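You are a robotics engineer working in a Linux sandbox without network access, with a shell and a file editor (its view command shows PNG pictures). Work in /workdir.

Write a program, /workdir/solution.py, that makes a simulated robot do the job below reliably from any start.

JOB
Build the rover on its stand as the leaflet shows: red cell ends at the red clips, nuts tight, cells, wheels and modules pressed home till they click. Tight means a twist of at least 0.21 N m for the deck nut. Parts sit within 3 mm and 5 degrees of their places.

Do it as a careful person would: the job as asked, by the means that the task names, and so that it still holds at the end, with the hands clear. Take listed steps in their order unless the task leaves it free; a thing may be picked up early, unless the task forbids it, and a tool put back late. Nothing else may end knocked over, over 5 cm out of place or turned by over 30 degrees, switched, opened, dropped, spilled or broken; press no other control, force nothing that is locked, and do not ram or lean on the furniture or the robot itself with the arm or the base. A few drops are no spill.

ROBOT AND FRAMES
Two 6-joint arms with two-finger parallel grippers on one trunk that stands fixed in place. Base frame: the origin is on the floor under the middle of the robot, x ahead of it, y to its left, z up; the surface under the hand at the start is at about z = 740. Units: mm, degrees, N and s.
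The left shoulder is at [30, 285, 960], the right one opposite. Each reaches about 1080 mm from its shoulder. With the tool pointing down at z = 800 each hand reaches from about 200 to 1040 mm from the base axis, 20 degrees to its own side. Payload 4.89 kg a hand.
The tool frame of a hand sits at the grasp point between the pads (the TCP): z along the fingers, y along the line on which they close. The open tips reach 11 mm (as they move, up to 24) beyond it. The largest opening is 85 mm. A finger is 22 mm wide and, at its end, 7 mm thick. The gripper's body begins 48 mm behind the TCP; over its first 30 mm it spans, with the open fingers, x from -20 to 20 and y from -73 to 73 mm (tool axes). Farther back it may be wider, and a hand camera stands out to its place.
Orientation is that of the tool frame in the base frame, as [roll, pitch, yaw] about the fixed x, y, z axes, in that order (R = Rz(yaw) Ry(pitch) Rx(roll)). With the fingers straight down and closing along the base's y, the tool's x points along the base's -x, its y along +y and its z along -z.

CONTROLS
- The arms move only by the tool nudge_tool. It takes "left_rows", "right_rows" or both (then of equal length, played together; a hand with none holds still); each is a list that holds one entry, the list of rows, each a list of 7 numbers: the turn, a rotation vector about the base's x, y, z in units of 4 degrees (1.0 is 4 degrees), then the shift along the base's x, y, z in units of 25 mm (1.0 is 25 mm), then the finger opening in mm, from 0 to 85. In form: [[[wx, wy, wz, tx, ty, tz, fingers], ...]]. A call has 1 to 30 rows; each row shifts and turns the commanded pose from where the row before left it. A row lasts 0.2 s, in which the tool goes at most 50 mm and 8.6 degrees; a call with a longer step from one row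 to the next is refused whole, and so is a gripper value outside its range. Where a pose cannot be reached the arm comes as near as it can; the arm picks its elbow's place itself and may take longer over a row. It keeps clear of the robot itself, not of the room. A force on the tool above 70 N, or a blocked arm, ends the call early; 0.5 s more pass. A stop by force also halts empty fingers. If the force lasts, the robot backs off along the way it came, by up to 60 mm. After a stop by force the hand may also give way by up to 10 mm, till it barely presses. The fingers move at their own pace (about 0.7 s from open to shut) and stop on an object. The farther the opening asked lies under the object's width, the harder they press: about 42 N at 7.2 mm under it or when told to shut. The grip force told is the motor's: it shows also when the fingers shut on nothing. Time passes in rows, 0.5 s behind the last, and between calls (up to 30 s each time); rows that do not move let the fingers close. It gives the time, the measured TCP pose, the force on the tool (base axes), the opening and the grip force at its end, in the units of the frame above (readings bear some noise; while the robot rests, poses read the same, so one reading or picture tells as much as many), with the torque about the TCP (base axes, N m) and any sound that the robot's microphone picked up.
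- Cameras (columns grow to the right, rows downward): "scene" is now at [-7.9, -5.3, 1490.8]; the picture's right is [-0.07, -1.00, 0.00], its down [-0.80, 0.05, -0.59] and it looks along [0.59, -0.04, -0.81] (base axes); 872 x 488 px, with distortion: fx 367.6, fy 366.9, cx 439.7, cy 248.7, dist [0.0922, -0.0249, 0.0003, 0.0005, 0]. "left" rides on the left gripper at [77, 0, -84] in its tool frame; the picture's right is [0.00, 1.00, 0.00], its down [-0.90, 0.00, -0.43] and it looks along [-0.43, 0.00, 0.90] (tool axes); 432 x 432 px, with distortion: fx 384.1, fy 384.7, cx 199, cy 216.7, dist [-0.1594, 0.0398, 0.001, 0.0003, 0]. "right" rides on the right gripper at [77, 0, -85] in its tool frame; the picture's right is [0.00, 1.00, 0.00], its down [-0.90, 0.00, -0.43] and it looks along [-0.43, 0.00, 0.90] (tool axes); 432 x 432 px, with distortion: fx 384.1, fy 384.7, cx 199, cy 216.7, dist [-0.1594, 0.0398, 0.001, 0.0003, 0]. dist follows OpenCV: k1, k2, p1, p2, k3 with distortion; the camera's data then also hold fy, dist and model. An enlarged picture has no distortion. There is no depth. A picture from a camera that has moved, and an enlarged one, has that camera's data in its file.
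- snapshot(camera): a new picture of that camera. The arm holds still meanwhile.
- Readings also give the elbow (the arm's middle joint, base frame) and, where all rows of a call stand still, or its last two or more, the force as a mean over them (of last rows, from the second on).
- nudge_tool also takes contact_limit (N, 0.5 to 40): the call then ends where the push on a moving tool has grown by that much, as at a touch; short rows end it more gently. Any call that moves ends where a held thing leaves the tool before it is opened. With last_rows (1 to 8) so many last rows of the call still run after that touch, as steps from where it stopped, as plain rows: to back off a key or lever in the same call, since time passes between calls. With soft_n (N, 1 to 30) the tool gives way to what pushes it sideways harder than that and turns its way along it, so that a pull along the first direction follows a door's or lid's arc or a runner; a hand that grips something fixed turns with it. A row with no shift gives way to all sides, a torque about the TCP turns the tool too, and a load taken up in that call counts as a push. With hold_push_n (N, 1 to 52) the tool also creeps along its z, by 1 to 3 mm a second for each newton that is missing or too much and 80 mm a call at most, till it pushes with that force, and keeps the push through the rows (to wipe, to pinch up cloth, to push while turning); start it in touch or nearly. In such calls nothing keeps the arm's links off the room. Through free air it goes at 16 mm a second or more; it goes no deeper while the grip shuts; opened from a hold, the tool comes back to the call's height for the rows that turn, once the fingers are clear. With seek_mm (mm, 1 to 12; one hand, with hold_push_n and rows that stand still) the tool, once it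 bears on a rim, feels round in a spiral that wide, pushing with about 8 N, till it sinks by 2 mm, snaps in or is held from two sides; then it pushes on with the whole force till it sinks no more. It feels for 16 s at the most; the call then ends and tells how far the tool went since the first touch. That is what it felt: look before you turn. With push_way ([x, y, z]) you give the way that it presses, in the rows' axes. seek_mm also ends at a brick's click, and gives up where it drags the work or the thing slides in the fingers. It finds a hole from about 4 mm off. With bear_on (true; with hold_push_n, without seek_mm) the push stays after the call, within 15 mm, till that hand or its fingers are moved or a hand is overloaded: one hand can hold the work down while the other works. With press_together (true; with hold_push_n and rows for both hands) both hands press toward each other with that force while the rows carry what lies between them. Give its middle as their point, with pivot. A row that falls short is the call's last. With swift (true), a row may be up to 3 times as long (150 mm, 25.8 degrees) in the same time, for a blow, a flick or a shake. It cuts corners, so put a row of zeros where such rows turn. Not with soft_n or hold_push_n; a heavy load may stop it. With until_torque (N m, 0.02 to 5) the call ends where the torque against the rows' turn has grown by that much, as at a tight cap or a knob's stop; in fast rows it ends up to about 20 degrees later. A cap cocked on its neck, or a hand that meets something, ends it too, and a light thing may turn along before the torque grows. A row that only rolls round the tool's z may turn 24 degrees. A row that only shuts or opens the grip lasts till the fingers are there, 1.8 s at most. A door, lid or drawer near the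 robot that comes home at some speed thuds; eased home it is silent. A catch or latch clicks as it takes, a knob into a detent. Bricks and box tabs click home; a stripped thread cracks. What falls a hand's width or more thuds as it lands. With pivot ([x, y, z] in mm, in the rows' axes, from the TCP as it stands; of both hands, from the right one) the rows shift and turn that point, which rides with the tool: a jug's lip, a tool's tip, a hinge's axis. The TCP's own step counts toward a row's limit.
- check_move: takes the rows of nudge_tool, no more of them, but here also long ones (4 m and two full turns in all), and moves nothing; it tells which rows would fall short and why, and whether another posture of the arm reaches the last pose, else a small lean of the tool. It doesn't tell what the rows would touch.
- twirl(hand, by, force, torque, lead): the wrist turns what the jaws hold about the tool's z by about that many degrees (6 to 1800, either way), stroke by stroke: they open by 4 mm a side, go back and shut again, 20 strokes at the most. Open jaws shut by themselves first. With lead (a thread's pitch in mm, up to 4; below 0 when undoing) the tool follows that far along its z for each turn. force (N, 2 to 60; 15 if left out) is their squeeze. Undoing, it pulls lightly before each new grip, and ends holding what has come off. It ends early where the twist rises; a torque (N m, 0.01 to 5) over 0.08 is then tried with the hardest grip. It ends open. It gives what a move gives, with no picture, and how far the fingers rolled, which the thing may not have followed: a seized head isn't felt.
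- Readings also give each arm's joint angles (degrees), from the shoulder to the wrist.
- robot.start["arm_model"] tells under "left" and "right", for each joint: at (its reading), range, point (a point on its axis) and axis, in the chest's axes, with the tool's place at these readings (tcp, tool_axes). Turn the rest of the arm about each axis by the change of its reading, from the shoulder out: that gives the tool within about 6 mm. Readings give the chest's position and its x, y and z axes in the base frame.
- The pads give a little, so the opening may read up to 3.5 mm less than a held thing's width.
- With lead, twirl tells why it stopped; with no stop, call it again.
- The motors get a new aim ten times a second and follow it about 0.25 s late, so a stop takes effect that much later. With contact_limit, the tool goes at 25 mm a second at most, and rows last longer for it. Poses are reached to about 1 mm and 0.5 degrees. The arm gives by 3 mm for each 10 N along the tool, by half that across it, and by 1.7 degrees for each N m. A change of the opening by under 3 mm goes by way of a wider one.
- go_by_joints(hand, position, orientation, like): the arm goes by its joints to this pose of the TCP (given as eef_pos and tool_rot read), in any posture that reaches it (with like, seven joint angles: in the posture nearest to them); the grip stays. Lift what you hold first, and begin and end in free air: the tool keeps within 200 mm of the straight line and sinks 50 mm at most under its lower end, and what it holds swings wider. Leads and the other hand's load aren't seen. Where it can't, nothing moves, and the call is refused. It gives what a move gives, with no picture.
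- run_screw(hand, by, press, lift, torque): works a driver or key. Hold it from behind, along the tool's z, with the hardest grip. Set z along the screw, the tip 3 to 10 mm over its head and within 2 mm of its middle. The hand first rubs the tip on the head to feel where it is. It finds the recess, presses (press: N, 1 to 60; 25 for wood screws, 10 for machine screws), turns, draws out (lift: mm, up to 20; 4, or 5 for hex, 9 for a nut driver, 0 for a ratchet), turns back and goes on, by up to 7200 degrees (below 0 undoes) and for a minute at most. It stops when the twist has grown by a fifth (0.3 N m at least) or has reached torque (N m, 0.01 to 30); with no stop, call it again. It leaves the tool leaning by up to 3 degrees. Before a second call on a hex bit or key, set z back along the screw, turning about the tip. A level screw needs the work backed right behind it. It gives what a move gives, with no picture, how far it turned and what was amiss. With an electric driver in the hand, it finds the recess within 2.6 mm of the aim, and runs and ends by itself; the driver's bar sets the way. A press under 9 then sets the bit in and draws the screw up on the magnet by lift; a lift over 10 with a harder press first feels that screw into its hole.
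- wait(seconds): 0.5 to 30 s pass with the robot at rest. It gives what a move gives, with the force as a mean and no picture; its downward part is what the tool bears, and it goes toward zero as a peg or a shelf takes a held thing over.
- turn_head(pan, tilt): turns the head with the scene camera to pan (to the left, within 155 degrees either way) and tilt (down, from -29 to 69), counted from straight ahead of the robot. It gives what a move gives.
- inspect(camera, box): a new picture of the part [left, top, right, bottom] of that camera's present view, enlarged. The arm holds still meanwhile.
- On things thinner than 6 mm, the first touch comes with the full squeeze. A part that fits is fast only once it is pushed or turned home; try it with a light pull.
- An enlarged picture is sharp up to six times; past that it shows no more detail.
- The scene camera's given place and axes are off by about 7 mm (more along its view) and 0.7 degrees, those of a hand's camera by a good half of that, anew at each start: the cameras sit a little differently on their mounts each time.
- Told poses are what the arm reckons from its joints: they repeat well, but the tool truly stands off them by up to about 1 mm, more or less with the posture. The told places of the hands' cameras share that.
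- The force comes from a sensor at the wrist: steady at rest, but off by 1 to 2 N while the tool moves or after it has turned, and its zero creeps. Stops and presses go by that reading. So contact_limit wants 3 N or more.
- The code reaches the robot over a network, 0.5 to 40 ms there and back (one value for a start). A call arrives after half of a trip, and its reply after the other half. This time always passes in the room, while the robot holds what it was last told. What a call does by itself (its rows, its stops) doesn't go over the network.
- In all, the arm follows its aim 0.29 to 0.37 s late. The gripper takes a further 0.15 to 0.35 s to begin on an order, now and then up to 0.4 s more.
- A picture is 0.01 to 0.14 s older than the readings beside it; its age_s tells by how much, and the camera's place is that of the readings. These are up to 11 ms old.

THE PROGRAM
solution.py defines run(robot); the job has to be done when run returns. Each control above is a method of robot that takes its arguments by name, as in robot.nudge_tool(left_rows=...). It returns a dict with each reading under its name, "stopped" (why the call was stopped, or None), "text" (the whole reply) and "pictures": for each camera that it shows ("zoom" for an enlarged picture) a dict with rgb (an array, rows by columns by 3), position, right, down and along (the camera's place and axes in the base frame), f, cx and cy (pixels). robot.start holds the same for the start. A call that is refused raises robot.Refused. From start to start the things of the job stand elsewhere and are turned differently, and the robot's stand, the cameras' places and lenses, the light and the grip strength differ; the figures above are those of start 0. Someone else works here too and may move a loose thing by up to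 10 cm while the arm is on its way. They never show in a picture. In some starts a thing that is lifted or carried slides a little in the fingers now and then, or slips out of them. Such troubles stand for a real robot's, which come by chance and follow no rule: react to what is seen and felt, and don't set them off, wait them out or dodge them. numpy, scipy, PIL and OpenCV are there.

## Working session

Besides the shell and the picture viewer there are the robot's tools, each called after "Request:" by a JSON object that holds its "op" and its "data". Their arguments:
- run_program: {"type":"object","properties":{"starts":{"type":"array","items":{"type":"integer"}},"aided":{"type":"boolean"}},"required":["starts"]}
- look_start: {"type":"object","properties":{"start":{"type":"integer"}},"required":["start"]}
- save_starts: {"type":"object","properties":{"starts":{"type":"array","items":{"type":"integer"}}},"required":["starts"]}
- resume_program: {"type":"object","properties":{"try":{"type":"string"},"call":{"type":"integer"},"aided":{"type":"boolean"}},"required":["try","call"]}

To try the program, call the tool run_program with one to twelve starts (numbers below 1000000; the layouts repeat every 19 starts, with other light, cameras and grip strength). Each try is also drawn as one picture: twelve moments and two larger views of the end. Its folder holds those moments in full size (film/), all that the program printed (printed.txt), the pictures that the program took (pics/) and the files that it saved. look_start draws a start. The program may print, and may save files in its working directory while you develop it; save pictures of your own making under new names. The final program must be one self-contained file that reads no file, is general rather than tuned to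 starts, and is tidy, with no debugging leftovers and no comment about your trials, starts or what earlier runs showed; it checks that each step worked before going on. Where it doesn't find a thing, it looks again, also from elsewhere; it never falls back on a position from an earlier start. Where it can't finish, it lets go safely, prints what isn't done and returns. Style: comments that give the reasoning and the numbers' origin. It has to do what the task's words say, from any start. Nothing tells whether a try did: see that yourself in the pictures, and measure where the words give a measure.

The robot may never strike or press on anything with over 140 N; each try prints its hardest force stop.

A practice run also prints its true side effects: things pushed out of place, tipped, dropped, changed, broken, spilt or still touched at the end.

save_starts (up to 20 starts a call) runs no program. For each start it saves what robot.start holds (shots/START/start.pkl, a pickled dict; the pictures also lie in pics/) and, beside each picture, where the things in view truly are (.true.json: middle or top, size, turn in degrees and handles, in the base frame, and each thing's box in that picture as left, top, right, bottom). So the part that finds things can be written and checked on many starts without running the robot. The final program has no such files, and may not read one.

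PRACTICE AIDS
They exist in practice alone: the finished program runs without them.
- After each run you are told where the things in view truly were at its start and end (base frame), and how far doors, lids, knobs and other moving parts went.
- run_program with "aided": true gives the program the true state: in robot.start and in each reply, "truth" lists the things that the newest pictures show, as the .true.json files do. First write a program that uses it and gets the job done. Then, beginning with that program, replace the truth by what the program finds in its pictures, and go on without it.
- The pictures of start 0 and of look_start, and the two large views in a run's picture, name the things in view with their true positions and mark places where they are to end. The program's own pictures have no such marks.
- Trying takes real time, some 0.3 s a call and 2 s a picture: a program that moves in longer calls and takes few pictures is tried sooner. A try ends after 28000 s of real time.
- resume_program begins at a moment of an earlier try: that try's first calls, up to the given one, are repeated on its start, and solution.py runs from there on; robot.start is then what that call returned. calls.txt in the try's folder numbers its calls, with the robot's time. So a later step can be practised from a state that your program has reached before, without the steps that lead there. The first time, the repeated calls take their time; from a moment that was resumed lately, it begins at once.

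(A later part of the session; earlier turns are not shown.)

```bash
cd /workdir && cat src/20_vision.py
```

```text
# ------------------------------------------------------------------------------------ vision

MAT_COLOUR = np.array([0.80, 0.92, 1.0])        # the mat's slate blue in neutral light
# Hue, its tolerance and the saturation from which each coloured paint counts.  Sheen pales
# a paint to about half of its saturation; the mat's stays under 0.35.
HUES = {BLUE: (218, 16, 0.40), RED: (358, 12, 0.38), ORANGE: (25, 9, 0.45), YELLOW: (52, 11, 0.40),
        GREEN: (135, 22, 0.28), TEAL: (179, 12, 0.40), PURPLE: (274, 22, 0.28), WOOD: (39, 10, 0.18)}


class View:
    """An undistorted picture with its camera, white-balanced and scaled by the mat's brightness."""

    def __init__(self, picture, mount=np.eye(4), gains=np.ones(3), hands=None):
        axes = np.array([picture['right'], picture['down'], picture['along']]).T
        self.told = frame(picture['position'], Rotation.from_matrix(axes).as_matrix())
        self.pose = self.told @ mount
        self.f, self.centre = picture['f'], np.array([picture['cx'], picture['cy']])
        self.raw, self.hands = picture['rgb'], hands
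        self.size = np.array(self.raw.shape[1::-1])
        self.over_mat = np.ones(self.raw.shape[:2], np.float32)
        self.balance(gains)

    def balance(self, gains):
        self.image = cv2.GaussianBlur(self.raw.astype(np.float32), (0, 0), 0.7) * np.float32(gains / 255)
        self.hsv = cv2.cvtColor(self.image, cv2.COLOR_RGB2HSV)
        self.maps = {}
        hue, saturation, value = self.hsv.transpose(2, 0, 1)
        mat = (np.abs(hue - 203) < 25) & (saturation > 0.1) & (saturation < 0.33) & (value > 0.25)
        self.level = float(np.percentile(value[mat], 60)) if mat.mean() > 0.04 else 0.52

    def shaded(self):
        """The same view for things between the fingers, which get about half of the light."""
        view = copy.copy(self)
        view.level, view.maps = 0.5 * self.level, {}
        return view

    @property
    def eye(self):
        return self.pose[:3, 3]

    def project(self, points):
        local = apply(inverse(self.pose), points)
        return local[..., :2] / np.maximum(local[..., 2:], 1) * self.f + self.centre

    def rays(self, pixels):
        plane = (np.asarray(pixels, float) - self.centre) / self.f
        return unit(np.concatenate([plane, np.ones_like(plane[..., :1])], -1)) @ self.pose[:3, :3].T

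    def on_level(self, pixels, z):
        rays = self.rays(pixels)
        return self.eye + rays * ((z - self.eye[2]) / np.minimum(rays[..., 2:], -1e-3))

    def inside(self, pixels, margin=0):
        within = (pixels >= margin) & (pixels <= self.size - 1 - margin)
        return within[..., 0] & within[..., 1]

    def scale(self, point):
        """Pixels per mm at that point."""
        return self.f / max(apply(inverse(self.pose), point)[2], 1)

    def fineness(self):
        """Pixels per mm on the mat, in the middle of the picture."""
        return max(0.5, self.scale(self.on_level(self.size / 2, PLATE_HEIGHT + MAT_Z)))

    def set_mat(self, mat):
        """Note which pixels have the mat behind them: only there does white tell anything."""
        coarse = np.stack(np.meshgrid(*(np.arange(1, n, 3) for n in self.size)), -1)
        local = apply(inverse(mat.poses[0]), self.on_level(coarse, mat.poses[0, 2, 3] + mat.halves[0, 2]))
        within = (np.abs(local[..., :2]) < mat.halves[0, :2] - 2).all(-1)
        self.over_mat = cv2.resize(np.float32(within), tuple(map(int, self.size)))

    def telling(self, paint):
        """For each pixel, 1 if finding that paint there means something."""
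        return self.over_mat if paint == WHITE else np.ones_like(self.over_mat)

    def oddness(self):
        """How unlike each pixel is to all that lie 22 mm from it: 1 on a small thing, 0 along an edge."""
        if NOTHING not in self.maps:
            value = cv2.GaussianBlur(self.hsv[..., 2], (0, 0), self.fineness())
            reach, least = int(22 * self.fineness()), np.inf
            padded = np.pad(value, reach, 'edge')
            for angle in np.radians(np.arange(0, 360, 6)):
                row, column = (reach + round(reach * part) for part in (np.sin(angle), np.cos(angle)))
                least = np.minimum(least, np.abs(padded[row:, column:][:self.size[1], :self.size[0]] - value))
            self.maps[NOTHING] = np.float32(ramp(least / self.level, 0.01, 0.06))
        return self.maps[NOTHING]

    def likeness(self, paint):
        """For each pixel, from 0 to 1, how well it passes for that paint."""
        if paint not in self.maps:
            hue, saturation, value = self.hsv.transpose(2, 0, 1)
            bright = value / self.level
            if paint in HUES:
                middle, tolerance, pale = HUES[paint]
                off = np.abs((hue - middle + 180) % 360 - 180)
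                like = (ramp(off, 1.7 * tolerance, tolerance) * ramp(saturation, pale - 0.08, pale + 0.06)
                        * ramp(bright, 0.15, 0.3))
            elif paint == BLACK:
                chroma = saturation * bright
                like = ramp(bright, 0.95, 0.6) * np.maximum(ramp(chroma, 0.2, 0.1), ramp(bright, 0.65, 0.4))
            elif paint == WHITE:
                warm = np.abs(hue - 203) > 45                   # the mat is always bluish
                like = ramp(bright, 0.7, 1.0) * ramp(saturation, np.where(warm, 0.26, 0.17), np.where(warm, 0.16, 0.09))
            elif paint == HOLE:                                 # darker than what lies within 5 mm
                size = 2 * int(5 * self.fineness()) + 1
                like = ramp(value / np.maximum(cv2.dilate(value, np.ones((size, size))), 0.01), 0.9, 0.65)
            else:
                like = np.full_like(hue, 0.5)
            self.maps[paint] = like.astype(np.float32)
        return self.maps[paint]


def sample(image, pixels):
    pixels = pixels.astype(np.float32)
    return cv2.remap(image, pixels[..., 0], pixels[..., 1], cv2.INTER_LINEAR, borderMode=cv2.BORDER_REPLICATE)


class Outline:
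    """The colour borders that a solid should show in a view, and where the picture has them.

    shift is how far (pixels, along normals) each border really lies from where it is expected,
    weight how clear it is, and slope the change of shift per mm that its point moves.
    """

    def __init__(self, view, solid, reach, others=None):
        scale = view.scale(solid.poses[:, :3, 3].mean(0))
        points, tangents, pieces = solid.edges(view.eye, max(1.0, 4 / scale))
        pixels = view.project(points)
        along = unit(view.project(points + 0.1 * tangents) - pixels)
        normals = np.stack([-along[:, 1], along[:, 0]], 1)
        keep = view.inside(pixels, 3)
        scene = sum(s for s in (solid, others, view.hands) if s is not None)
        distance = np.linalg.norm(points - view.eye, axis=1)
        keep[keep] = scene.cast(view.eye, view.rays(pixels[keep]))[0] > distance[keep] - 0.6
        points, pixels, normals, along, pieces = (a[keep] for a in (points, pixels, normals, along, pieces))
        hits = [scene.cast(view.eye, view.rays(pixels + side * 0.3 * scale * normals))[1] for side in (-1, 1)]
        paints = [np.where(hit < 0, NOTHING, scene.paints[hit]) for hit in hits]
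        keep = (((hits[0] == pieces) | (hits[1] == pieces)) & (paints[0] != paints[1])
                & (np.minimum(*paints) < METAL))
        if view.hands is not None:                      # stay well off the fingers' outline
            for side in (-1, 1):
                beside = view.rays(pixels + side * (1.0 * scale + 2) * normals)
                keep &= view.hands.cast(view.eye, beside)[1] < 0
        self.points, self.pixels, self.normals, self.pieces = (a[keep] for a in (points, pixels, normals, pieces))
        self.paints, self.scale = [p[keep] for p in paints], scale
        self.slope = np.stack([((view.project(self.points + 0.1 * axis) - self.pixels) * self.normals).sum(1) / 0.1
                               for axis in np.eye(3)], 1)
        self.shift = self.weight = np.zeros(0)
        if keep.any():
            self.search(view, along[keep], max(2.5, reach * scale))

    def search(self, view, along, reach):
        side = 3                                        # the colours are read this many pixels off
        steps = np.arange(-int(reach) - side - 1, int(reach) + side + 2)
        line = self.pixels[:, None] + steps[None, :, None] * self.normals[:, None]
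        colours = sum(sample(view.image, line + k * along[:, None]) for k in (-1.3, 0, 1.3)) / 3
        strength = np.linalg.norm(np.gradient(colours, axis=1), axis=2) / view.level
        fits = np.ones_like(strength)
        for paint in np.unique(self.paints):
            if paint < METAL:
                like = sample(view.likeness(paint), line)
                for sign, paints in zip((-1, 1), self.paints):
                    own, across = np.roll(like, -sign * side, 1), np.roll(like, sign * side, 1)
                    fits[paints == paint] *= ((0.08 + 0.92 * own) * (1 - 0.6 * across))[paints == paint]
        peak = (strength >= np.roll(strength, 1, 1)) & (strength > np.roll(strength, -1, 1)) & (np.abs(steps) <= reach)
        clear = peak * np.sqrt(fits) * strength / (strength + 0.06)
        best = (clear * np.exp(-0.7 * (steps / reach) ** 2)).argmax(1).clip(1, len(steps) - 2)
        rows = np.arange(len(best))
        before, top, after = (strength[rows, best + k] for k in (-1, 0, 1))
        self.shift = steps[best] + np.clip(0.5 * (after - before) / np.maximum(2 * top - before - after, 1e-6), -1, 1)
        self.weight = clear[rows, best] * view.inside(self.pixels + self.shift[:, None] * self.normals, 2)

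    def equations(self, pose, reach):
        """Weighted rows of "a twist of that pose moves each border to where it is seen"."""
        local, slope = apply(inverse(pose), self.points), self.slope @ pose[:3, :3]
        jacobian = np.hstack([np.radians(np.cross(local, slope)), slope])
        # Single borders are good to about 0.3 pixels or 0.1 mm, but neighbours err alike.
        error = 3 * np.hypot(0.3, 0.1 * self.scale)
        weight = self.weight / np.sqrt(1 + (self.shift / max(0.6, 0.4 * reach * self.scale)) ** 2) / error
        return jacobian * weight[:, None], self.shift * weight

    def agreement(self):
        """How much of the expected outline is there, from 0 to about 0.8."""
        return self.weight * np.exp(-0.5 * (self.shift / np.hypot(0.9, 0.3 * self.scale)) ** 2)


def fit(views, solid, pose, spread, reaches=(4, 2.5, 1.5, 1, 0.7), others=None):
    """Move a solid from a guessed pose onto its outline in the views; give the pose and the match.

    spread is how far the guess may be off (turns, then shifts, in the pose's own axes) or a
    6 x 6 matrix that takes a twist to its size in such units.
    """
    guess, stiffness = pose, np.diag(1 / np.array(spread, float)) if np.ndim(spread) == 1 else spread
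    for reach in reaches:
        outlines = [Outline(view, solid.at(pose), reach, others) for view in views]
        rows = [o.equations(pose, reach) for o in outlines] + [(stiffness, stiffness @ twist_between(pose, guess))]
        pose = twisted(pose, np.linalg.lstsq(*(np.concatenate(r) for r in zip(*rows)), rcond=None)[0])
    seen = np.concatenate([Outline(view, solid.at(pose), reaches[-1], others).agreement() for view in views])
    return pose, float(seen.sum() / (len(seen) + 5))


def patch(view, point, radius, fineness):
    """A square grid of pixels round a point, with so many to the mm."""
    count = int(radius * fineness)
    steps = np.arange(-count, count + 1) * view.scale(point) / fineness
    return view.project(point) + np.stack(np.meshgrid(steps, steps), -1)


def in_sight(view, pixels, distance, others):
    """Which of these pixels are in the picture, with nothing known nearer than that distance."""
    free = view.inside(pixels)
    for solid in (others, view.hands):
        if solid is not None and len(solid):
            depth = solid.cast(view.eye, view.rays(pixels).reshape(-1, 3))[0].reshape(free.shape)
            free &= depth > distance
    return free


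def drawn(view, solid, pixels):
    """The paint and the distance of the solid in each of these pixels."""
    rays = view.rays(pixels).reshape(-1, 3)
    depth, piece = solid.cast(view.eye, rays)
    paints = np.where(piece < 0, NOTHING, solid.paints[piece])
    metal = np.flatnonzero(paints == METAL)             # it looks white where it mirrors the ceiling
    paints[metal[solid.distances(view.eye + rays[metal] * depth[metal, None] + EZ).min(0) > 0.7]] = WHITE
    return paints.reshape(pixels.shape[:2]), depth.reshape(pixels.shape[:2])


def rim(paints, width):
    """A band of that many pixels round what is drawn, one pixel off it."""
    inside = np.uint8(paints != NOTHING)
    return cv2.dilate(inside, np.ones((2 * width + 3,) * 2)) > cv2.dilate(inside, np.ones((3, 3)))


def shown(view, kind, pose, others):
    """The share of a part at that pose that the view would show."""
    pixels = patch(view, apply(pose, kind.middle), kind.radius, 12 / kind.radius)
    paints, depth = drawn(view, kind.solid.at(pose), pixels)
    return (in_sight(view, pixels, depth - 1, others) & (paints != NOTHING)).sum() / max(1, (paints != NOTHING).sum())


def colour_match(view, kind, pose, others):
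    """From 0 to 1: each paint is where it should be, and the key paint ends where the part does."""
    middle = apply(pose, kind.middle)
    pixels = patch(view, middle, kind.radius + 5, min(1.5, 60 / kind.radius))
    paints, depth = drawn(view, kind.solid.at(pose), pixels)
    free = in_sight(view, pixels, np.where(paints == NOTHING, np.linalg.norm(middle - view.eye), depth - 1), others)
    sums = np.array([(sample(view.likeness(p), pixels)[(paints == p) & free].sum(), ((paints == p) & free).sum())
                     for p in kind.paints])
    if sums[:, 1].sum() < 0.15 * (paints != NOTHING).sum():
        return 0.0
    shares = np.sqrt(sums[:, 1])                        # small paints count for more than their area
    found = (sums[:, 0] / np.maximum(sums[:, 1], 1)) @ shares / shares.sum()
    beyond = sample(view.likeness(kind.key) * (0.3 + 0.7 * view.telling(kind.key)), pixels)[rim(paints, 3) & free]
    return float(found * (1 - (0.4 if kind.key == BLACK else 0.8) * beyond.sum() / (len(beyond) + 1)))


def guesses(view, kind, spot, slack, others):
    """Resting poses within slack of a spot on the floor that suit the colours best, best first."""
    fineness = min(0.9, 28 / kind.radius)
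    point = spot + EZ * min(kind.radius, 12)
    wide, narrow = (patch(view, point, kind.radius + 7 + extra, fineness) for extra in (slack, 0))
    free = in_sight(view, wide, np.linalg.norm(point - view.eye) + 10, others)
    blur = 0.3 * view.scale(point) / fineness
    size, places = (fft.next_fast_len(len(wide), True),) * 2, len(wide) - len(narrow) + 1
    telling = {p: sample(view.telling(p), wide) * free for p in kind.paints}
    seen = {p: sample(cv2.GaussianBlur(view.likeness(p), (0, 0), blur), wide) * telling[p] for p in kind.paints}
    shade = sample(cv2.GaussianBlur(view.hsv[..., 2], (0, 0), blur), wide) / view.level
    borders = ramp(np.hypot(*np.gradient(shade)), 0.01, 0.06) * free
    # A paint counts for a pose where it is seen and against it where not.  The key paint counts
    # against it on the rim, and a change of shade for it on the borders between its paints.
    spectra = fft.rfft2(np.float32([2 * seen[p] - 0.8 * telling[p] for p in seen]
                                   + [-0.5 * seen[kind.key], borders - cv2.GaussianBlur(borders, (0, 0), 3)]), size)
    found = []
    for up in kind.ups:
        is_round = kind.axis is not None and abs(up @ kind.axis) > 0.5
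        best = []
        for yaw in [0] if is_round else np.arange(0, 360, 6 if kind.radius > 60 else 15):
            pose = kind.resting(up, yaw, spot)
            paints = drawn(view, kind.solid.at(pose), narrow)[0]
            lines = cv2.morphologyEx(np.uint8(paints), cv2.MORPH_GRADIENT, cv2.getStructuringElement(cv2.MORPH_CROSS, (3, 3)))
            stencils = fft.rfft2(np.float32([paints == p for p in seen] + [rim(paints, 2), lines > 0]), size)
            score = fft.irfft2((spectra * stencils.conj()).sum(0), size)[:places, :places]
            row, column = np.array(np.unravel_index(score.argmax(), score.shape)) + len(narrow) // 2
            best.append((score.max(), yaw, shifted(pose, view.on_level(wide[row, column], point[2]) - point)))
        first = max(best, key=lambda b: b[0])
        # A part that is nearly alike from both ends needs the opposite heading tried as well.
        back = [b for b in best if abs((b[1] - first[1]) % 360 - 180) < 40 and kind.ends_differ]
        found += [first] + ([max(back, key=lambda b: b[0])] if back else [])
    found.sort(key=lambda b: -b[0])
    return [pose for top, _, pose in found[:4] if top > max(0, 0.6 * found[0][0])]


def stiffness_of(pose, kind, spread):
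    """The matrix for fit from a spread given in the axes that the pose is given in."""
    own = np.zeros((6, 6))
    own[:3, :3] = own[3:, 3:] = pose[:3, :3]
    stiffness = own / np.array(spread)[:, None]
    return stiffness if kind.axis is None else np.vstack([stiffness, np.r_[kind.axis, 0, 0, 0]])


def resting_spread(pose, kind, tilt, lift):
    """For a part that lies on something: tilt and lift say how firmly."""
    return stiffness_of(pose, kind, (tilt, tilt, 10, 6, 6, lift))


def settle(views, kind, pose, others, spread, reaches=(4, 2.5, 1.5, 1, 0.7)):
    """Fit a part in the views; give its pose and a score that is about 0.3 to 0.7 if it is there."""
    pose, edges = fit(views, kind.solid, pose, spread, reaches, others)
    colours = [c for c in (colour_match(view, kind, pose, others) for view in views) if c > 0]
    return pose, edges * float(np.mean(colours or [0]))


def blobs(view, kind, others):
    """The pixels round which there is most of the kind's key paint, not counting known things."""
    shrink = 0.4 / view.fineness()
    like = view.likeness(kind.key) * view.telling(kind.key)
    if kind.key == WHITE:
        like = like + view.oddness() * (1 - view.over_mat)
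    like = cv2.resize(like, None, None, shrink, shrink, cv2.INTER_AREA)
    pixels = (np.stack(np.meshgrid(*map(np.arange, like.shape[::-1])), -1) + 0.5) / shrink - 0.5
    some = like > 0.1
    if some.any() and others:                           # a part may have dropped on the plate or the deck
        behind = drawn(view, others + view.hands, pixels[some][None])[0][0]
        like[some] *= np.isin(behind, (NOTHING, BLUE, ORANGE)) & (behind != kind.key)
    size = 0.4 * min(0.5 * kind.radius, 22)
    peaks = cv2.GaussianBlur(like, (0, 0), size) - 0.8 * cv2.GaussianBlur(like, (0, 0), 3 * size)
    top = (peaks == cv2.dilate(peaks, np.ones((2 * int(size) + 3,) * 2))) & (peaks > 0.025)
    return pixels[top][np.argsort(-peaks[top])]
```

```bash
cd /workdir && cat src/30_bench.py src/40_arm.py
```

```text
# ---------------------------------------------------------------------------- what lies where

LIKELY, SURE = 0.2, 0.4          # scores of a fit from which a part is taken to be there


def calibrate(views, pose, guess, spread, reaches, slack=1):
    """Fit the chassis and the camera's seat on its mount together; give both and the worst match.

    The chassis is held to the guess within spread.  A hand's camera sits within about 0.5 degrees
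    and 5 mm (more along its view) of where it is told to; slack multiplies that.
    """
    mount = inverse(views[0].told) @ views[0].pose
    stiffness = np.diag(1 / np.r_[spread, slack * np.array([0.5, 0.5, 0.5, 5, 5, 10])])
    for reach in reaches:
        rows = [(stiffness, stiffness @ np.r_[twist_between(pose, guess), twist_between(mount, np.eye(4))])]
        for view in views:
            outline = Outline(view, CHASSIS.at(pose), reach)
            by_chassis, shifts = outline.equations(pose, reach)
            rows.append((np.hstack([by_chassis, -outline.equations(view.pose, reach)[0]]), shifts))
        step = np.linalg.lstsq(*(np.concatenate(r) for r in zip(*rows)), rcond=None)[0]
        pose, mount = twisted(pose, step[:6]), twisted(mount, step[6:])
        for view in views:
            view.pose = view.told @ mount
    return pose, mount, min(float(Outline(v, CHASSIS.at(pose), 1).agreement().mean()) for v in views)


def find_chassis(view):
    """The chassis' pose in a picture that shows all of it, and the match.  Its nose faces the robot."""
    found = [(np.eye(4), 0)]
    for pixel in blobs(view, PLATE, None)[:3]:
        spot = view.on_level(pixel, PLATE_HEIGHT) - 5 * EZ
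        for guess in [pose for pose in guesses(view, PLATE, spot, 60, None) if pose[0, 0] > 0][:1]:
            found.append(settle([view], PLATE, guess, None, (0.01, 0.01, 10, 20, 20, 0.01), (8, 6, 4, 3, 2, 1.5)))
        if found[-1][1] > 0.25:
            break
    return max(found, key=lambda f: f[1])


def mat_gains(view, rover):
    """The white balance that gives the mat its known colour."""
    points = np.array([(x, y, MAT_Z) for x in range(-180, 150, 10) for y in range(-400, 400, 10) if abs(y) > 85])
    pixels = view.project(apply(rover, points))
    colours = sample(view.raw, pixels[view.inside(pixels)][None])[0] + 1.0
    gains = MAT_COLOUR / np.median(colours / colours.mean(1, keepdims=True), 0)
    return gains / gains.mean()


def find_leaflet(view, rover):
    """The leaflet's pose in the rover's frame, by the dark lines between its drawings."""
    dark = ramp(cv2.morphologyEx(view.hsv[..., 2], cv2.MORPH_BLACKHAT, np.ones((5, 5))), 0.02, 0.12)
    dark *= ramp(cv2.blur(view.likeness(WHITE), (9, 9)), 0.5, 0.8)          # lines on blank paper only
    grid = np.array([(0, y, z) for y in LEAFLET_COLUMNS for z in np.arange(5, 180, 12)]
                    + [(0, y, z) for z in LEAFLET_ROWS[:3] for y in np.arange(-200, 200, 12)], float)

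    def pose(x, y, yaw):
        return frame((x, y, TABLE_Z), turn(EZ * yaw) @ turn(EY * LEAFLET_LEAN))

    best = (0, 210, 0, 0)
    for step, counts in ((5, (14, 45, 8)), (1.5, (4, 4, 4))):
        lines = cv2.GaussianBlur(dark, (0, 0), 0.5 * step * view.fineness())
        xs, ys, yaws = (middle + np.arange(-n, n + 1) * size
                        for middle, n, size in zip(best[1:], counts, (step, step, 0.35 * step)))
        places, tops = np.array([(x, y, 0) for x in xs for y in ys]), []
        for yaw in yaws:
            pixels = view.project(apply(rover, apply(pose(0, 0, yaw), grid) + places[:, None]))
            scores = (sample(lines, pixels) * view.inside(pixels)).mean(1)
            tops.append((scores.max(), *places[scores.argmax(), :2], yaw))
        best = max(tops)
    return pose(*best[1:])


def gap(obstacles, kind, pose):
    """The least distance, up to 50 mm, between a part at that pose and the obstacles."""
    near = obstacles.near(apply(pose, kind.middle), kind.radius + 50)
    return float(near.distances(apply(pose, kind.skin)).min(initial=50))


class Part:
    def __init__(self, kind, pose, score=0.0):
        self.kind, self.pose, self.score = kind, pose, score

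    def solid(self):
        return self.kind.solid.at(self.pose)

    def middle(self):
        return apply(self.pose, self.kind.middle)

    def tipped(self):
        """How far it is from lying the usual way up."""
        return float(np.degrees(np.arccos(np.clip((self.pose @ self.kind.twins)[:, 2, 2].max(), -1, 1))))

    def merit(self):
        """The score, less a little if it lies in an unusual way."""
        return self.score * (1 if self.tipped() < 45 else 0.8)

    def overlaps(self, other):
        return np.linalg.norm(self.middle()[:2] - other.middle()[:2]) < min(self.kind.radius, 18) + 3


class Bench:
    """What is known to lie on the table."""

    def __init__(self, rover, leaflet):
        self.rover, self.leaflet = rover, leaflet
        self.loose, self.fitted = [], []                # fitted parts are kept in the rover's frame
        self.doubts = []                                # poor fits and last sightings of missing parts
        self.lost = []                                  # parts that a close look did not bear out

    def built(self):
        """The rover as far as it is built, in its own frame."""
        return CHASSIS + sum(part.solid() for part in self.fitted)

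    def things(self, but=None):
        fixed = (self.built() + STAND + LEAFLET.at(self.leaflet)).at(self.rover)
        return sum((part.solid() for part in self.loose if part is not but), fixed)

    def parts(self, kind):
        return [part for part in self.loose if part.kind is kind]

    def missing(self, kind):
        return kind.count - sum(part.kind is kind for part in self.loose + self.fitted)

    def lose(self, part):
        """Give up a part's place; the search for it starts there."""
        self.loose = [other for other in self.loose if other is not part]
        self.lost.append(part)
        self.doubts.append(Part(part.kind, part.pose, 1))

    def on_mat(self, point):
        """How far within the mat's border a point lies; below zero it is off the mat."""
        local = apply(inverse(self.rover @ MAT.poses[0]), point)
        return (MAT.halves[0] - np.abs(local))[..., :2].min(-1)

    def levels(self, view, kind, pixel):
        """The heights at which a part in that pixel may lie."""
        inside = self.on_mat(view.on_level(pixel, self.rover[2, 3] + MAT_Z + 5))
        levels = [MAT_Z + 8] * (kind is DECK) + [MAT_Z] * int(inside > -25) + [TABLE_Z] * int(inside < 15)
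        if self.built().at(self.rover).cast(view.eye, view.rays(pixel[None]))[1][0] >= 0:
            levels += [0] + [DECK_TOP for part in self.fitted if part.kind is DECK]
        return [self.rover[2, 3] + level for level in levels]

    def ground(self, view, part, others, slack):
        """The part moved along the line of sight till it rests on something, and fitted again.

        One picture tells distances poorly, but a part neither floats nor sinks into the floor.
        """
        pose, kind, ray = part.pose, part.kind, unit(part.middle() - view.eye)
        for _ in range(3):
            drop = min(gap(FLOOR.at(self.rover), kind, pose), max(0, gap(others, kind, pose)))
            if abs(drop) > slack:
                pose = shifted(pose, ray * drop / max(0.3, -ray[2]))
        if pose is part.pose:
            return part
        return Part(kind, *settle([view], kind, pose, others, resting_spread(pose, kind, 1, 0.1), (2, 1.5, 1)))

    def detect(self, view, kind, pixel, others):
        """The best fit of such a part that takes in that pixel."""
        found, slack = [Part(kind, np.eye(4))], max(12, 0.9 * kind.radius)
        for level in self.levels(view, kind, pixel):
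            spot = view.on_level(pixel, level + 10) - 10 * EZ
            near = others.near(spot, kind.radius + slack + 60)
            for guess in guesses(view, kind, spot, slack, near):
                middle = apply(guess, kind.middle)
                # It may hang over the mat's border, or lie on the rover's clips.
                tilt = 10 if abs(self.on_mat(middle)) < kind.radius or level > self.rover[2, 3] - 1 else 1
                part = Part(kind, *settle([view], kind, guess, near, resting_spread(guess, kind, tilt, tilt / 4), (5, 4, 2.5, 1.5)))
                found.append(self.ground(view, part, near, 2.5) if part.score > 0.1 else part)
        return max(found, key=Part.merit)

    def search(self, views):
        """Add the parts that are missing and that one of these views shows."""
        for kind in filter(self.missing, KINDS):
            found, others = [], self.things()
            for view in views:
                view.set_mat(MAT.at(self.rover))
                pixels, misses = blobs(view, kind, others), 0
                for pixel in pixels[self.on_mat(view.on_level(pixels, self.rover[2, 3] + MAT_Z)) > -200]:
                    sure = [part for part in found if part.score > SURE]
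                    if misses == 10 or len(sure) >= self.missing(kind) and misses:
                        break
                    if all(part.solid().cast(view.eye, view.rays(pixel[None]))[1][0] < 0 for part in sure):
                        part = self.detect(view, kind, pixel, others)
                        found = [other for other in found if not (other.overlaps(part) and other.score < part.score)]
                        found += [part] * (not any(other.overlaps(part) for other in found))
                        misses += part.score < SURE
            for part in sorted(found, key=lambda p: -p.score):
                least = SURE if any(other.kind is kind and other.overlaps(part) for other in self.lost) else LIKELY
                if part.score > 0.1 and self.things().distances(part.middle()[None]).min() > 3:
                    (self.loose if part.score > least and self.missing(kind) else self.doubts).append(part)

    def measure(self, view, part):
        """Measure a known part anew; give False, and give it up, if it should show there and doesn't."""
        kind, others = part.kind, self.things(but=part).near(part.middle(), 200)
        if shown(view, kind, part.pose, others) < 0.3:
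            return True
        view.set_mat(MAT.at(self.rover))
        fresh, found = self.detect(view, kind, view.project(part.middle()), others), []
        # It most likely lies flat, but it may also lean on something.
        for pose, tilt, trust in ((fresh.pose, 0.7, 1.1), (fresh.pose, 12, 1), (part.pose, 12, 1)):
            reaches = (2, 1.5, 1, 0.7) if tilt < 1 else (5, 4, 3, 2, 1.5, 1, 0.7)
            one = Part(kind, *settle([view], kind, pose, others, resting_spread(pose, kind, tilt, tilt * 0.4), reaches))
            one = self.ground(view, one, others, 0.6) if one.score > 0.1 else one
            found.append((one.merit() * trust, one))
        best = max(found, key=lambda f: f[0])[1]
        if best.score < LIKELY or others.distances(best.middle()[None]).min(initial=9) < -4:
            self.lose(part)
            return False
        part.pose, part.score = best.pose, best.score
        return True

    def follow_rover(self, views, others, reach):
        """Measure the rover anew, for it has play in its stand and the mat can slide; give the match."""
        reaches = [r for r in (16, 12, 9, 6, 4, 2.5, 1.5, 1, 0.7) if r <= reach]
        spread = (0.01, 0.01, reach / 8, reach / 2, reach / 2, 0.01)
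        pose, match = fit(views, self.built(), self.rover, spread, reaches, STAND.at(self.rover) + others)
        if match > LIKELY:
            self.rover = pose
        return match


# ------------------------------------------------------------------------------------ the arms

DOWN = np.diag([-1.0, 1.0, -1.0])       # fingers straight down, camera on the robot's side


class Trouble(Exception):
    """A step did not go as planned."""


def pointing(yaw=0, tilt=0):
    """The tool pointing down, turned by yaw and then tilted so as to raise its camera."""
    return turn(EZ * yaw) @ DOWN @ turn(EY * tilt)


def between(start, goal, step, long_way=False):
    """Poses on the straight way from start to goal, at most step mm and 8 degrees apart."""
    lean = turn_vector(swing(start[:3, 2], goal[:3, 2]))
    roll = turn_vector((turn(lean) @ start[:3, :3]).T @ goal[:3, :3])[2]
    roll -= long_way * np.copysign(360, roll)
    shift = goal[:3, 3] - start[:3, 3]
    count = int(max(np.linalg.norm(shift) / step, (np.linalg.norm(lean) + abs(roll)) / 8)) + 1
    return [frame(start[:3, 3] + share * shift, turn(lean * share) @ start[:3, :3] @ turn(EZ * roll * share))
            for share in np.arange(1, count + 1) / count]


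class Arm:
    """One arm with its gripper and camera."""

    JOINTS = [0, 1, 3, 4, 5, 6]         # the readings have a seventh entry that never moves

    def __init__(self, robot, side, readings):
        self.robot, self.side, self.readings = robot, side, readings
        self.sign = 1 if side == 'left' else -1
        self.opening, self.load, self.clicked = 85, None, False
        self.other = self.aside = self.parked = None    # the other arm; this one's waiting pose, and its body there
        self.mount, self.gains = np.eye(4), np.ones(3)
        self.camera = inverse(self.pose) @ View(robot.start['pictures'][side]).told
        model = robot.start['arm_model'][side]
        chest = frame(robot.start['chest position'], np.array(robot.start['chest axes']).T)
        self.zero, self.range = (np.array(model[key])[self.JOINTS] for key in ('at', 'range'))
        self.points = apply(chest, np.array(model['point'])[self.JOINTS])
        self.axes = unit(np.array(model['axis'])[self.JOINTS] @ chest[:3, :3].T)
        self.tool = chest @ frame(model['tcp'], np.array(model['tool_axes']).T)

    @property
    def pose(self):
        angles = self.readings[self.side + '_tool_rot']
        return frame(self.readings[self.side + '_eef_pos'], Rotation.from_euler('xyz', angles, degrees=True).as_matrix())

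    @property
    def joints(self):
        return np.array(self.readings[self.side + '_joint angles'])[self.JOINTS]

    @property
    def width(self):
        return self.readings[self.side + '_width']

    @property
    def force(self):
        return np.array(self.readings[self.side + '_contact_force'])

    def chain(self, joints):
        """The tool's pose at these joint angles, with a point on each joint's axis and that axis."""
        rotation, shift, points, axes = np.eye(3), np.zeros(3), [], []
        for point, axis, angle in zip(self.points, self.axes, joints - self.zero):
            points.append(rotation @ point + shift)
            axes.append(rotation @ axis)
            rotation = rotation @ turn(axis * angle)
            shift = points[-1] - rotation @ point
        return frame(shift, rotation) @ self.tool, np.array(points), np.array(axes)

    def solve(self, goal, joints=None):
        """Joint angles for a pose, near the given ones or in the usual posture; None if out of reach."""
        fresh = joints is None
        if fresh:
            roll = turn_vector(self.tool[:3, :3].T @ swing(goal[:3, 2], self.tool[:3, 2]) @ goal[:3, :3])[2]
            joints = self.zero + np.eye(6)[5] * roll * np.sign(self.axes[5] @ self.tool[:3, 2])
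        for _ in range(30):
            pose, points, axes = self.chain(joints)
            # A radian counts as 300 mm; the damping keeps the steps small near full stretch.
            error = np.r_[goal[:3, 3] - pose[:3, 3], 300 * np.radians(turn_vector(goal[:3, :3] @ pose[:3, :3].T))]
            if np.linalg.norm(error) < 0.5:
                if fresh:
                    joints[5] = (joints[5] + 180) % 360 - 180
                room = np.minimum(joints - self.range[:, 0], self.range[:, 1] - joints)
                return joints if (room > (5, 5, 12, 5, 5, 5)).all() and 25 < abs(joints[4]) < 155 else None
            jacobian = np.vstack([np.cross(axes, pose[:3, 3] - points).T, 300 * axes.T])
            step = np.degrees(jacobian.T @ np.linalg.solve(jacobian @ jacobian.T + 25 * np.eye(6), error))
            joints = joints + step * min(1, 20 / np.abs(step).max())
        return None

    def links(self, joints):
        """Points along the forearm and the wrist, which are about 55 mm in radius."""
        points = self.chain(joints)[1]
        return np.concatenate([np.linspace(a, b, 4) for a, b in zip(points[2:4], points[3:5])])

    def body(self, joints):
        """The arm and the hand as rods thick enough to take in their housings and the camera."""
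        pose, points, _ = self.chain(joints)
        points = [*points[1:], apply(pose, 20 * EZ)]
        return sum(rod(a, b, 95, HAND) for a, b in zip(points, points[1:]) if np.linalg.norm(b - a) > 1)

    def clears(self, joints, obstacles, neighbour):
        """Whether the links keep off the obstacles, and links and hand off the other arm's body."""
        pose, links = self.chain(joints)[0], self.links(joints)
        hand = apply(pose, np.outer((0, -80, -160), EZ))
        return obstacles.distances(links).min() > 65 and neighbour.distances(np.r_[links, hand]).min() > 100

    def route(self, start, goal, joints, step=40):
        """A straight way that the joints can follow, as (pose, joint angles) pairs, or None.

        The wrist turns less than a full circle, so it may have to roll the long way round.
        """
        for long_way in (False, True):
            found, angles = [], joints
            for pose in between(start, goal, step, long_way):
                angles = self.solve(pose, angles)
                if angles is None:
                    break
                found.append((pose, angles))
            else:
                return found
        return None

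    def call(self, control, **arguments):
        reply = getattr(self.robot, control)(**arguments)
        self.readings.update(reply)
        self.clicked |= any(line.startswith('heard') and ('snap' in line or 'click' in line)
                            for line in reply['text'].splitlines())
        return reply

    def play(self, poses, **options):
        """Go through these poses; give the reason if the move ended early."""
        poses = [self.pose, *poses]
        rows = [[*map(float, turn_vector(b[:3, :3] @ a[:3, :3].T) / 4), *map(float, (b[:3, 3] - a[:3, 3]) / 25),
                 float(self.opening)] for a, b in zip(poses, poses[1:])]
        for first in range(0, len(rows), 30):
            stopped = self.call('nudge_tool', **{self.side + '_rows': [rows[first:first + 30]]}, **options)['stopped']
            if stopped:
                return stopped
        return None

    def follow(self, poses):
        """Go through these poses in free air."""
        stopped = self.play([*poses, poses[-1]])
        if stopped:
            raise Trouble(f'the {self.side} arm was stopped: {stopped}')
        error = twist_between(self.pose, poses[-1])
        if np.linalg.norm(error[3:]) > 12 or np.linalg.norm(error[:3]) > 4:
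            raise Trouble(f'the {self.side} arm fell short of its aim')

    def line(self, goal, step=25):
        self.follow(between(self.pose, goal, step))

    def trim(self, goal, tolerance=0.2):
        """Go to a pose nearby and take out what the arm's sag leaves over."""
        for _ in range(4):
            error = twist_between(self.pose, goal)
            if np.linalg.norm(error[3:]) < tolerance and np.linalg.norm(error[:3]) < tolerance:
                break
            self.line(goal, 10)

    def feel(self, goal, limit=4, step=4):
        """Go slowly toward a pose; give whether something was touched on the way."""
        return self.play(between(self.pose, goal, step), contact_limit=limit) is not None

    def press(self, way, force, **options):
        """Push along a way with that force for 1.6 s, then take the load off.

        The arm gives by about 0.25 mm for each N, and would lunge that far when the fingers open.
        """
        self.play([self.pose] * 8, hold_push_n=force, push_way=way.tolist(), **options)
        self.play([shifted(self.pose, 0.25 * min(0, self.force @ way) * way)] * 2)

    def grip(self, opening):
        self.opening = float(np.clip(opening, 0, 85))
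        self.play([self.pose] * 2)

    def look(self):
        """A view through the hand's camera; an enlargement of the whole picture has no distortion."""
        rows, columns = self.robot.start['pictures'][self.side]['rgb'].shape[:2]
        picture = self.robot.inspect(camera=self.side, box=[0, 0, columns, rows])['pictures']['zoom']
        return View(picture, self.mount, self.gains, fingers(np.clip(self.width, 0, 85)).at(self.pose))

    def facing(self, point, distance, rotation):
        """The pose with that rotation from which the camera sees the point in its middle."""
        return frame(point - rotation @ apply(self.camera, EZ * distance), rotation)
```

```bash
cd /workdir && cat src/50_plan.py
```

```text
# ------------------------------------------------------------------------------------ planning

HOVER = 40          # the hand takes its last look this far short of a grasp
PLAY = 7            # the fingers open by this much to let go
BARRED = 100        # a cost that rules a pose out


def clearance(obstacles, width, pose):
    """The least distance, up to 8 mm, between the hand at that pose and the obstacles."""
    solid, skin = hand_model(round(width))
    obstacles = obstacles.at(inverse(pose))
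    near = solid.distances(obstacles.poses[:, :3, 3]).min(0) < np.linalg.norm(obstacles.halves, axis=1) + 8
    return float(obstacles.only(near).distances(skin).min(initial=8))


def lean(pose):
    """How far the fingers point from straight down."""
    return np.degrees(np.arccos(np.clip(-pose[..., 2, 2], -1, 1)))


def turned(poses, other):
    """By how much these poses are turned against another."""
    return np.degrees(np.arccos(np.clip(((poses[..., :3, :3] * other[:3, :3]).sum((-2, -1)) - 1) / 2, -1, 1)))


def backed(pose, distance):
    """The hand drawn back along its fingers."""
    return shifted(pose, -distance * pose[:3, 2])


class Place:
    """Where a part is to go: its pose there, and the way by which it comes in.

    The part starts travel mm short of that pose, and slant is how far the fingers may point off
    the way.  Within catch mm of the pose it may be let go; without a catch it has to click.
    turns are the other poses that would do as well.
    """

    def __init__(self, kind, pose, travel, slant, catch=None, way=-EZ, turns=None):
        self.kind, self.pose, self.travel, self.slant, self.catch, self.way = kind, pose, travel, slant, catch, way
        self.turns = np.array(kind.twins if turns is None else turns)

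    def short(self, pose, distance):
        return shifted(pose, -distance * self.way)

    def at(self, rover):
        return Place(self.kind, rover @ self.pose, self.travel, self.slant, self.catch, rover[:3, :3] @ self.way, self.turns)


class Plan:
    """A way to take a part and set it in a place: the hand's poses at both ends."""

    def __init__(self, cost, arm, part, place, width, pick, opening, slide, put):
        self.cost, self.arm, self.part, self.place, self.width = cost, arm, part, place, width
        self.pick, self.opening, self.slide, self.put = pick, opening, slide, put
        self.hover = backed(pick, HOVER)
        self.turn = inverse(place.pose) @ put @ inverse(pick) @ part.pose      # which of the place's turns it is

    def fits(self, width):
        """Whether that reading of the opening means the part is held; the pads give up to 3.5 mm."""
        return -4.5 < width - self.width < 2.5


@functools.lru_cache(None)
def grasps(kind):
    """All different grasps of a kind as (cost, width, the hand's pose in the part's frame)."""
    found = {}
    for rank, (point, closing, width, most, least) in enumerate(kind.grips):
        for side, angle in itertools.product((1, -1), range(0, 360, 15)):
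            along = turn(closing * angle) @ -EZ
            rotation = np.array([np.cross(side * closing, along), side * closing, along]).T
            # Gripping 6 mm off the pads' middle dodges a neighbour, or gets a tilted pad deeper.
            for offset, reach in itertools.product((0, 6, -6), np.arange(most, least - 0.1, -1.5)):
                pose = frame(point - rotation @ (offset, 0, fingertip(width) - reach), rotation)
                alike = min(tuple(twin.ravel()) for twin in np.round(kind.twins @ pose + 1e-6, 2))
                found.setdefault(alike, (1.5 * min(rank, 3) + abs(offset) / 5 + 0.6 * (most - reach), width, pose))
    return list(found.values())


def cheapest(poses, costs, judge):
    """(cost, pose, ...) for the best of these poses, or None; judge gives (added cost, ...) or None."""
    best = None
    for k in np.argsort(costs):
        if costs[k] >= (best[0] - 0.3 if best else BARRED):
            break
        verdict = judge(poses[k])
        if verdict and (best is None or costs[k] + verdict[0] < best[0]):
            best = (costs[k] + verdict[0], poses[k], *verdict[1:])
    return best


class Planner:
    """Chooses the arm and the grasp with which a part gets to a place and nothing is hit.

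    failed lists the (arm, pose) of grasps that came to nothing; their like is avoided.
    """

    def __init__(self, bench, part, failed=()):
        self.part, self.failed = part, failed
        self.floor, self.things = FLOOR.at(bench.rover), bench.things(but=part)
        self.known = {}

    def once(self, function, *arguments):
        """The function's result, worked out only the first time; the last argument is a pose."""
        key = (function.__name__, *arguments[:-1], arguments[-1].round(2).tobytes())
            self.known[key] = function(*arguments)

    def room(self, width, pose):
        """Clearance from things; the floor's height is well known, so 1.2 mm is ample there."""
        floor = clearance(self.floor, width, pose)
        return floor - 1.2 if floor < 1.2 else clearance(self.things, width, pose)

    def awkwardness(self, width, poses):
        """The costs of these poses at first sight: upright with the camera toward the robot is best."""
        tips = np.array([(x, y * (width / 2 + 3), fingertip(width), 1) for x in (-11, 11) for y in (-1, 1)])
        corners = (poses @ tips.T)[:, :3].transpose(0, 2, 1).reshape(-1, 3)
        sunk = self.floor.distances(corners).min(0).reshape(-1, 4).min(1) < 1.2
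        return np.where(sunk | (lean(poses) > 61), BARRED, (lean(poses) / 20) ** 2 + 0.3 * (1 + poses[:, 0, 0]))

    def reaches(self, arm, poses):
        joints = None
        for pose in poses:
            joints = arm.solve(pose, joints)
            if joints is None or not arm.clears(joints, self.floor + self.things, arm.other.parked):
                return False
        return True

    def slide(self, width, pose):
        """The shift along the floor that frees the part from under an overhang, or None."""
        shifts = [np.zeros(3)] + [turn(EZ * a) @ EX * far + 1.5 * EZ for far in (12, 25, 45) for a in range(0, 360, 45)]
        least = min(0.5, self.once(self.gap, self.part.pose) - 0.3)
        for shift in shifts:
            way = [shift * share for share in (0.5, 1)] + [shift + EZ * z for z in (6, 12, 20, 30, 45)]
            if (all(self.once(self.gap, shifted(self.part.pose, s)) > least for s in way)
                    and all(clearance(self.things, width, shifted(pose, s)) > 0.5 for s in way[::2])):
                return shift
        return None

    def gap(self, pose):
        return gap(self.things, self.part.kind, pose)

    def approach(self, width, pose):
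        """(cost, opening, slide) of coming in to grasp at that pose, or None."""
        options = []
        for spare in (16, 10, 6) if self.room(width, pose) >= 1 else ():
            opening = min(85, width + spare)
            room = min(self.room(opening, backed(pose, back)) for back in (0, 12, 26, HOVER))
            if room >= 1:
                options.append((0.3 * (16 - spare) + 1.5 * max(0, 5 - room), opening))
            if room >= 5:
                break
        slide = self.slide(width, pose) if options else None
        return None if slide is None else (*min(options), slide)

    def judge_pick(self, arm, width, pose):
        approach, hover = self.once(self.approach, width, pose), backed(pose, HOVER)
        if not approach or not self.reaches(arm, (pose, hover, shifted(pose, 90 * EZ))):
            return None
        eye, skin = (hover @ arm.camera)[:3, 3], apply(self.part.pose, self.part.kind.skin[::7])
        hidden = np.mean(self.things.cast(eye, unit(skin - eye))[0] < np.linalg.norm(skin - eye, axis=1) - 3)
        tried = sum(other is arm and turned(pose, before) < 20 for other, before in self.failed)
        return approach[0] + 6 * hidden + 4 * tried, *approach[1:]

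    def entry(self, width, place, pose):
        """The clearance on the way in to a place, while letting go and on the way out."""
        room = 8
        for opening, at in ((width, pose), (width + PLAY, pose), (width + PLAY, backed(pose, 15)),
                            (width, place.short(pose, place.travel / 2)), (width, place.short(pose, place.travel))):
            room = min(room, self.room(opening, at)) if room >= 1 else room
        return room

    def judge_put(self, arm, width, place, pose):
        room, start = self.once(self.entry, width, place, pose), place.short(pose, place.travel)
        if room < 1 or not self.reaches(arm, (pose, start, shifted(start, 60 * EZ))):
            return None
        # A camera that looks along the way in sees the errors that matter, those across it.
        sight = unit(pose[:3, 3] - (pose @ arm.camera)[:3, 3])
        return (max(0, 3 - room) + 4 * max(0, 0.7 - sight @ place.way),)

    def plan(self, place, arms, hovering=False):
        """The best plan, or None.  A hand that hovers over the part already is turned as little as may be."""
        kind, options, best = self.part.kind, [], None
        for cost, width, grasp in grasps(kind):
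            picks, puts = self.part.pose @ kind.twins @ grasp, place.pose @ place.turns @ grasp
            slanting = puts[:, :3, 2] @ place.way < np.cos(np.radians(place.slant + 1))
            if lean(picks).min() > 61 or slanting.all():
                continue
            pick_costs = self.awkwardness(width, picks) + (turned(picks, arms[0].pose) / 25 if hovering else 0)
            put_costs = self.awkwardness(width, puts) + BARRED * slanting
            for rank, arm in enumerate(arms):
                own = cost + 0.7 * rank + np.linalg.norm(self.part.middle()[:2] - arm.points[0, :2]) / 150
                options.append((own + pick_costs.min() + put_costs.min(), own, arm, width, grasp,
                                picks, pick_costs, puts, put_costs))
        for least, cost, arm, width, grasp, picks, pick_costs, puts, put_costs in sorted(options, key=lambda o: o[0]):
            if least >= (0.85 * best.cost if best else BARRED):
                break
            if hand_model(round(width))[0].only(slice(2, None)).at(grasp).distances(kind.skin).min() < 0.5:
                continue
            pick = cheapest(picks, pick_costs, lambda pose: self.once(self.judge_pick, arm, width, pose))
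            put = pick and cheapest(puts, put_costs, lambda pose: self.judge_put(arm, width, place, pose))
            if put and (best is None or cost + pick[0] + put[0] < best.cost):
                best = Plan(cost + pick[0] + put[0], arm, self.part, place, width, *pick[1:], put[1])
        return best
```

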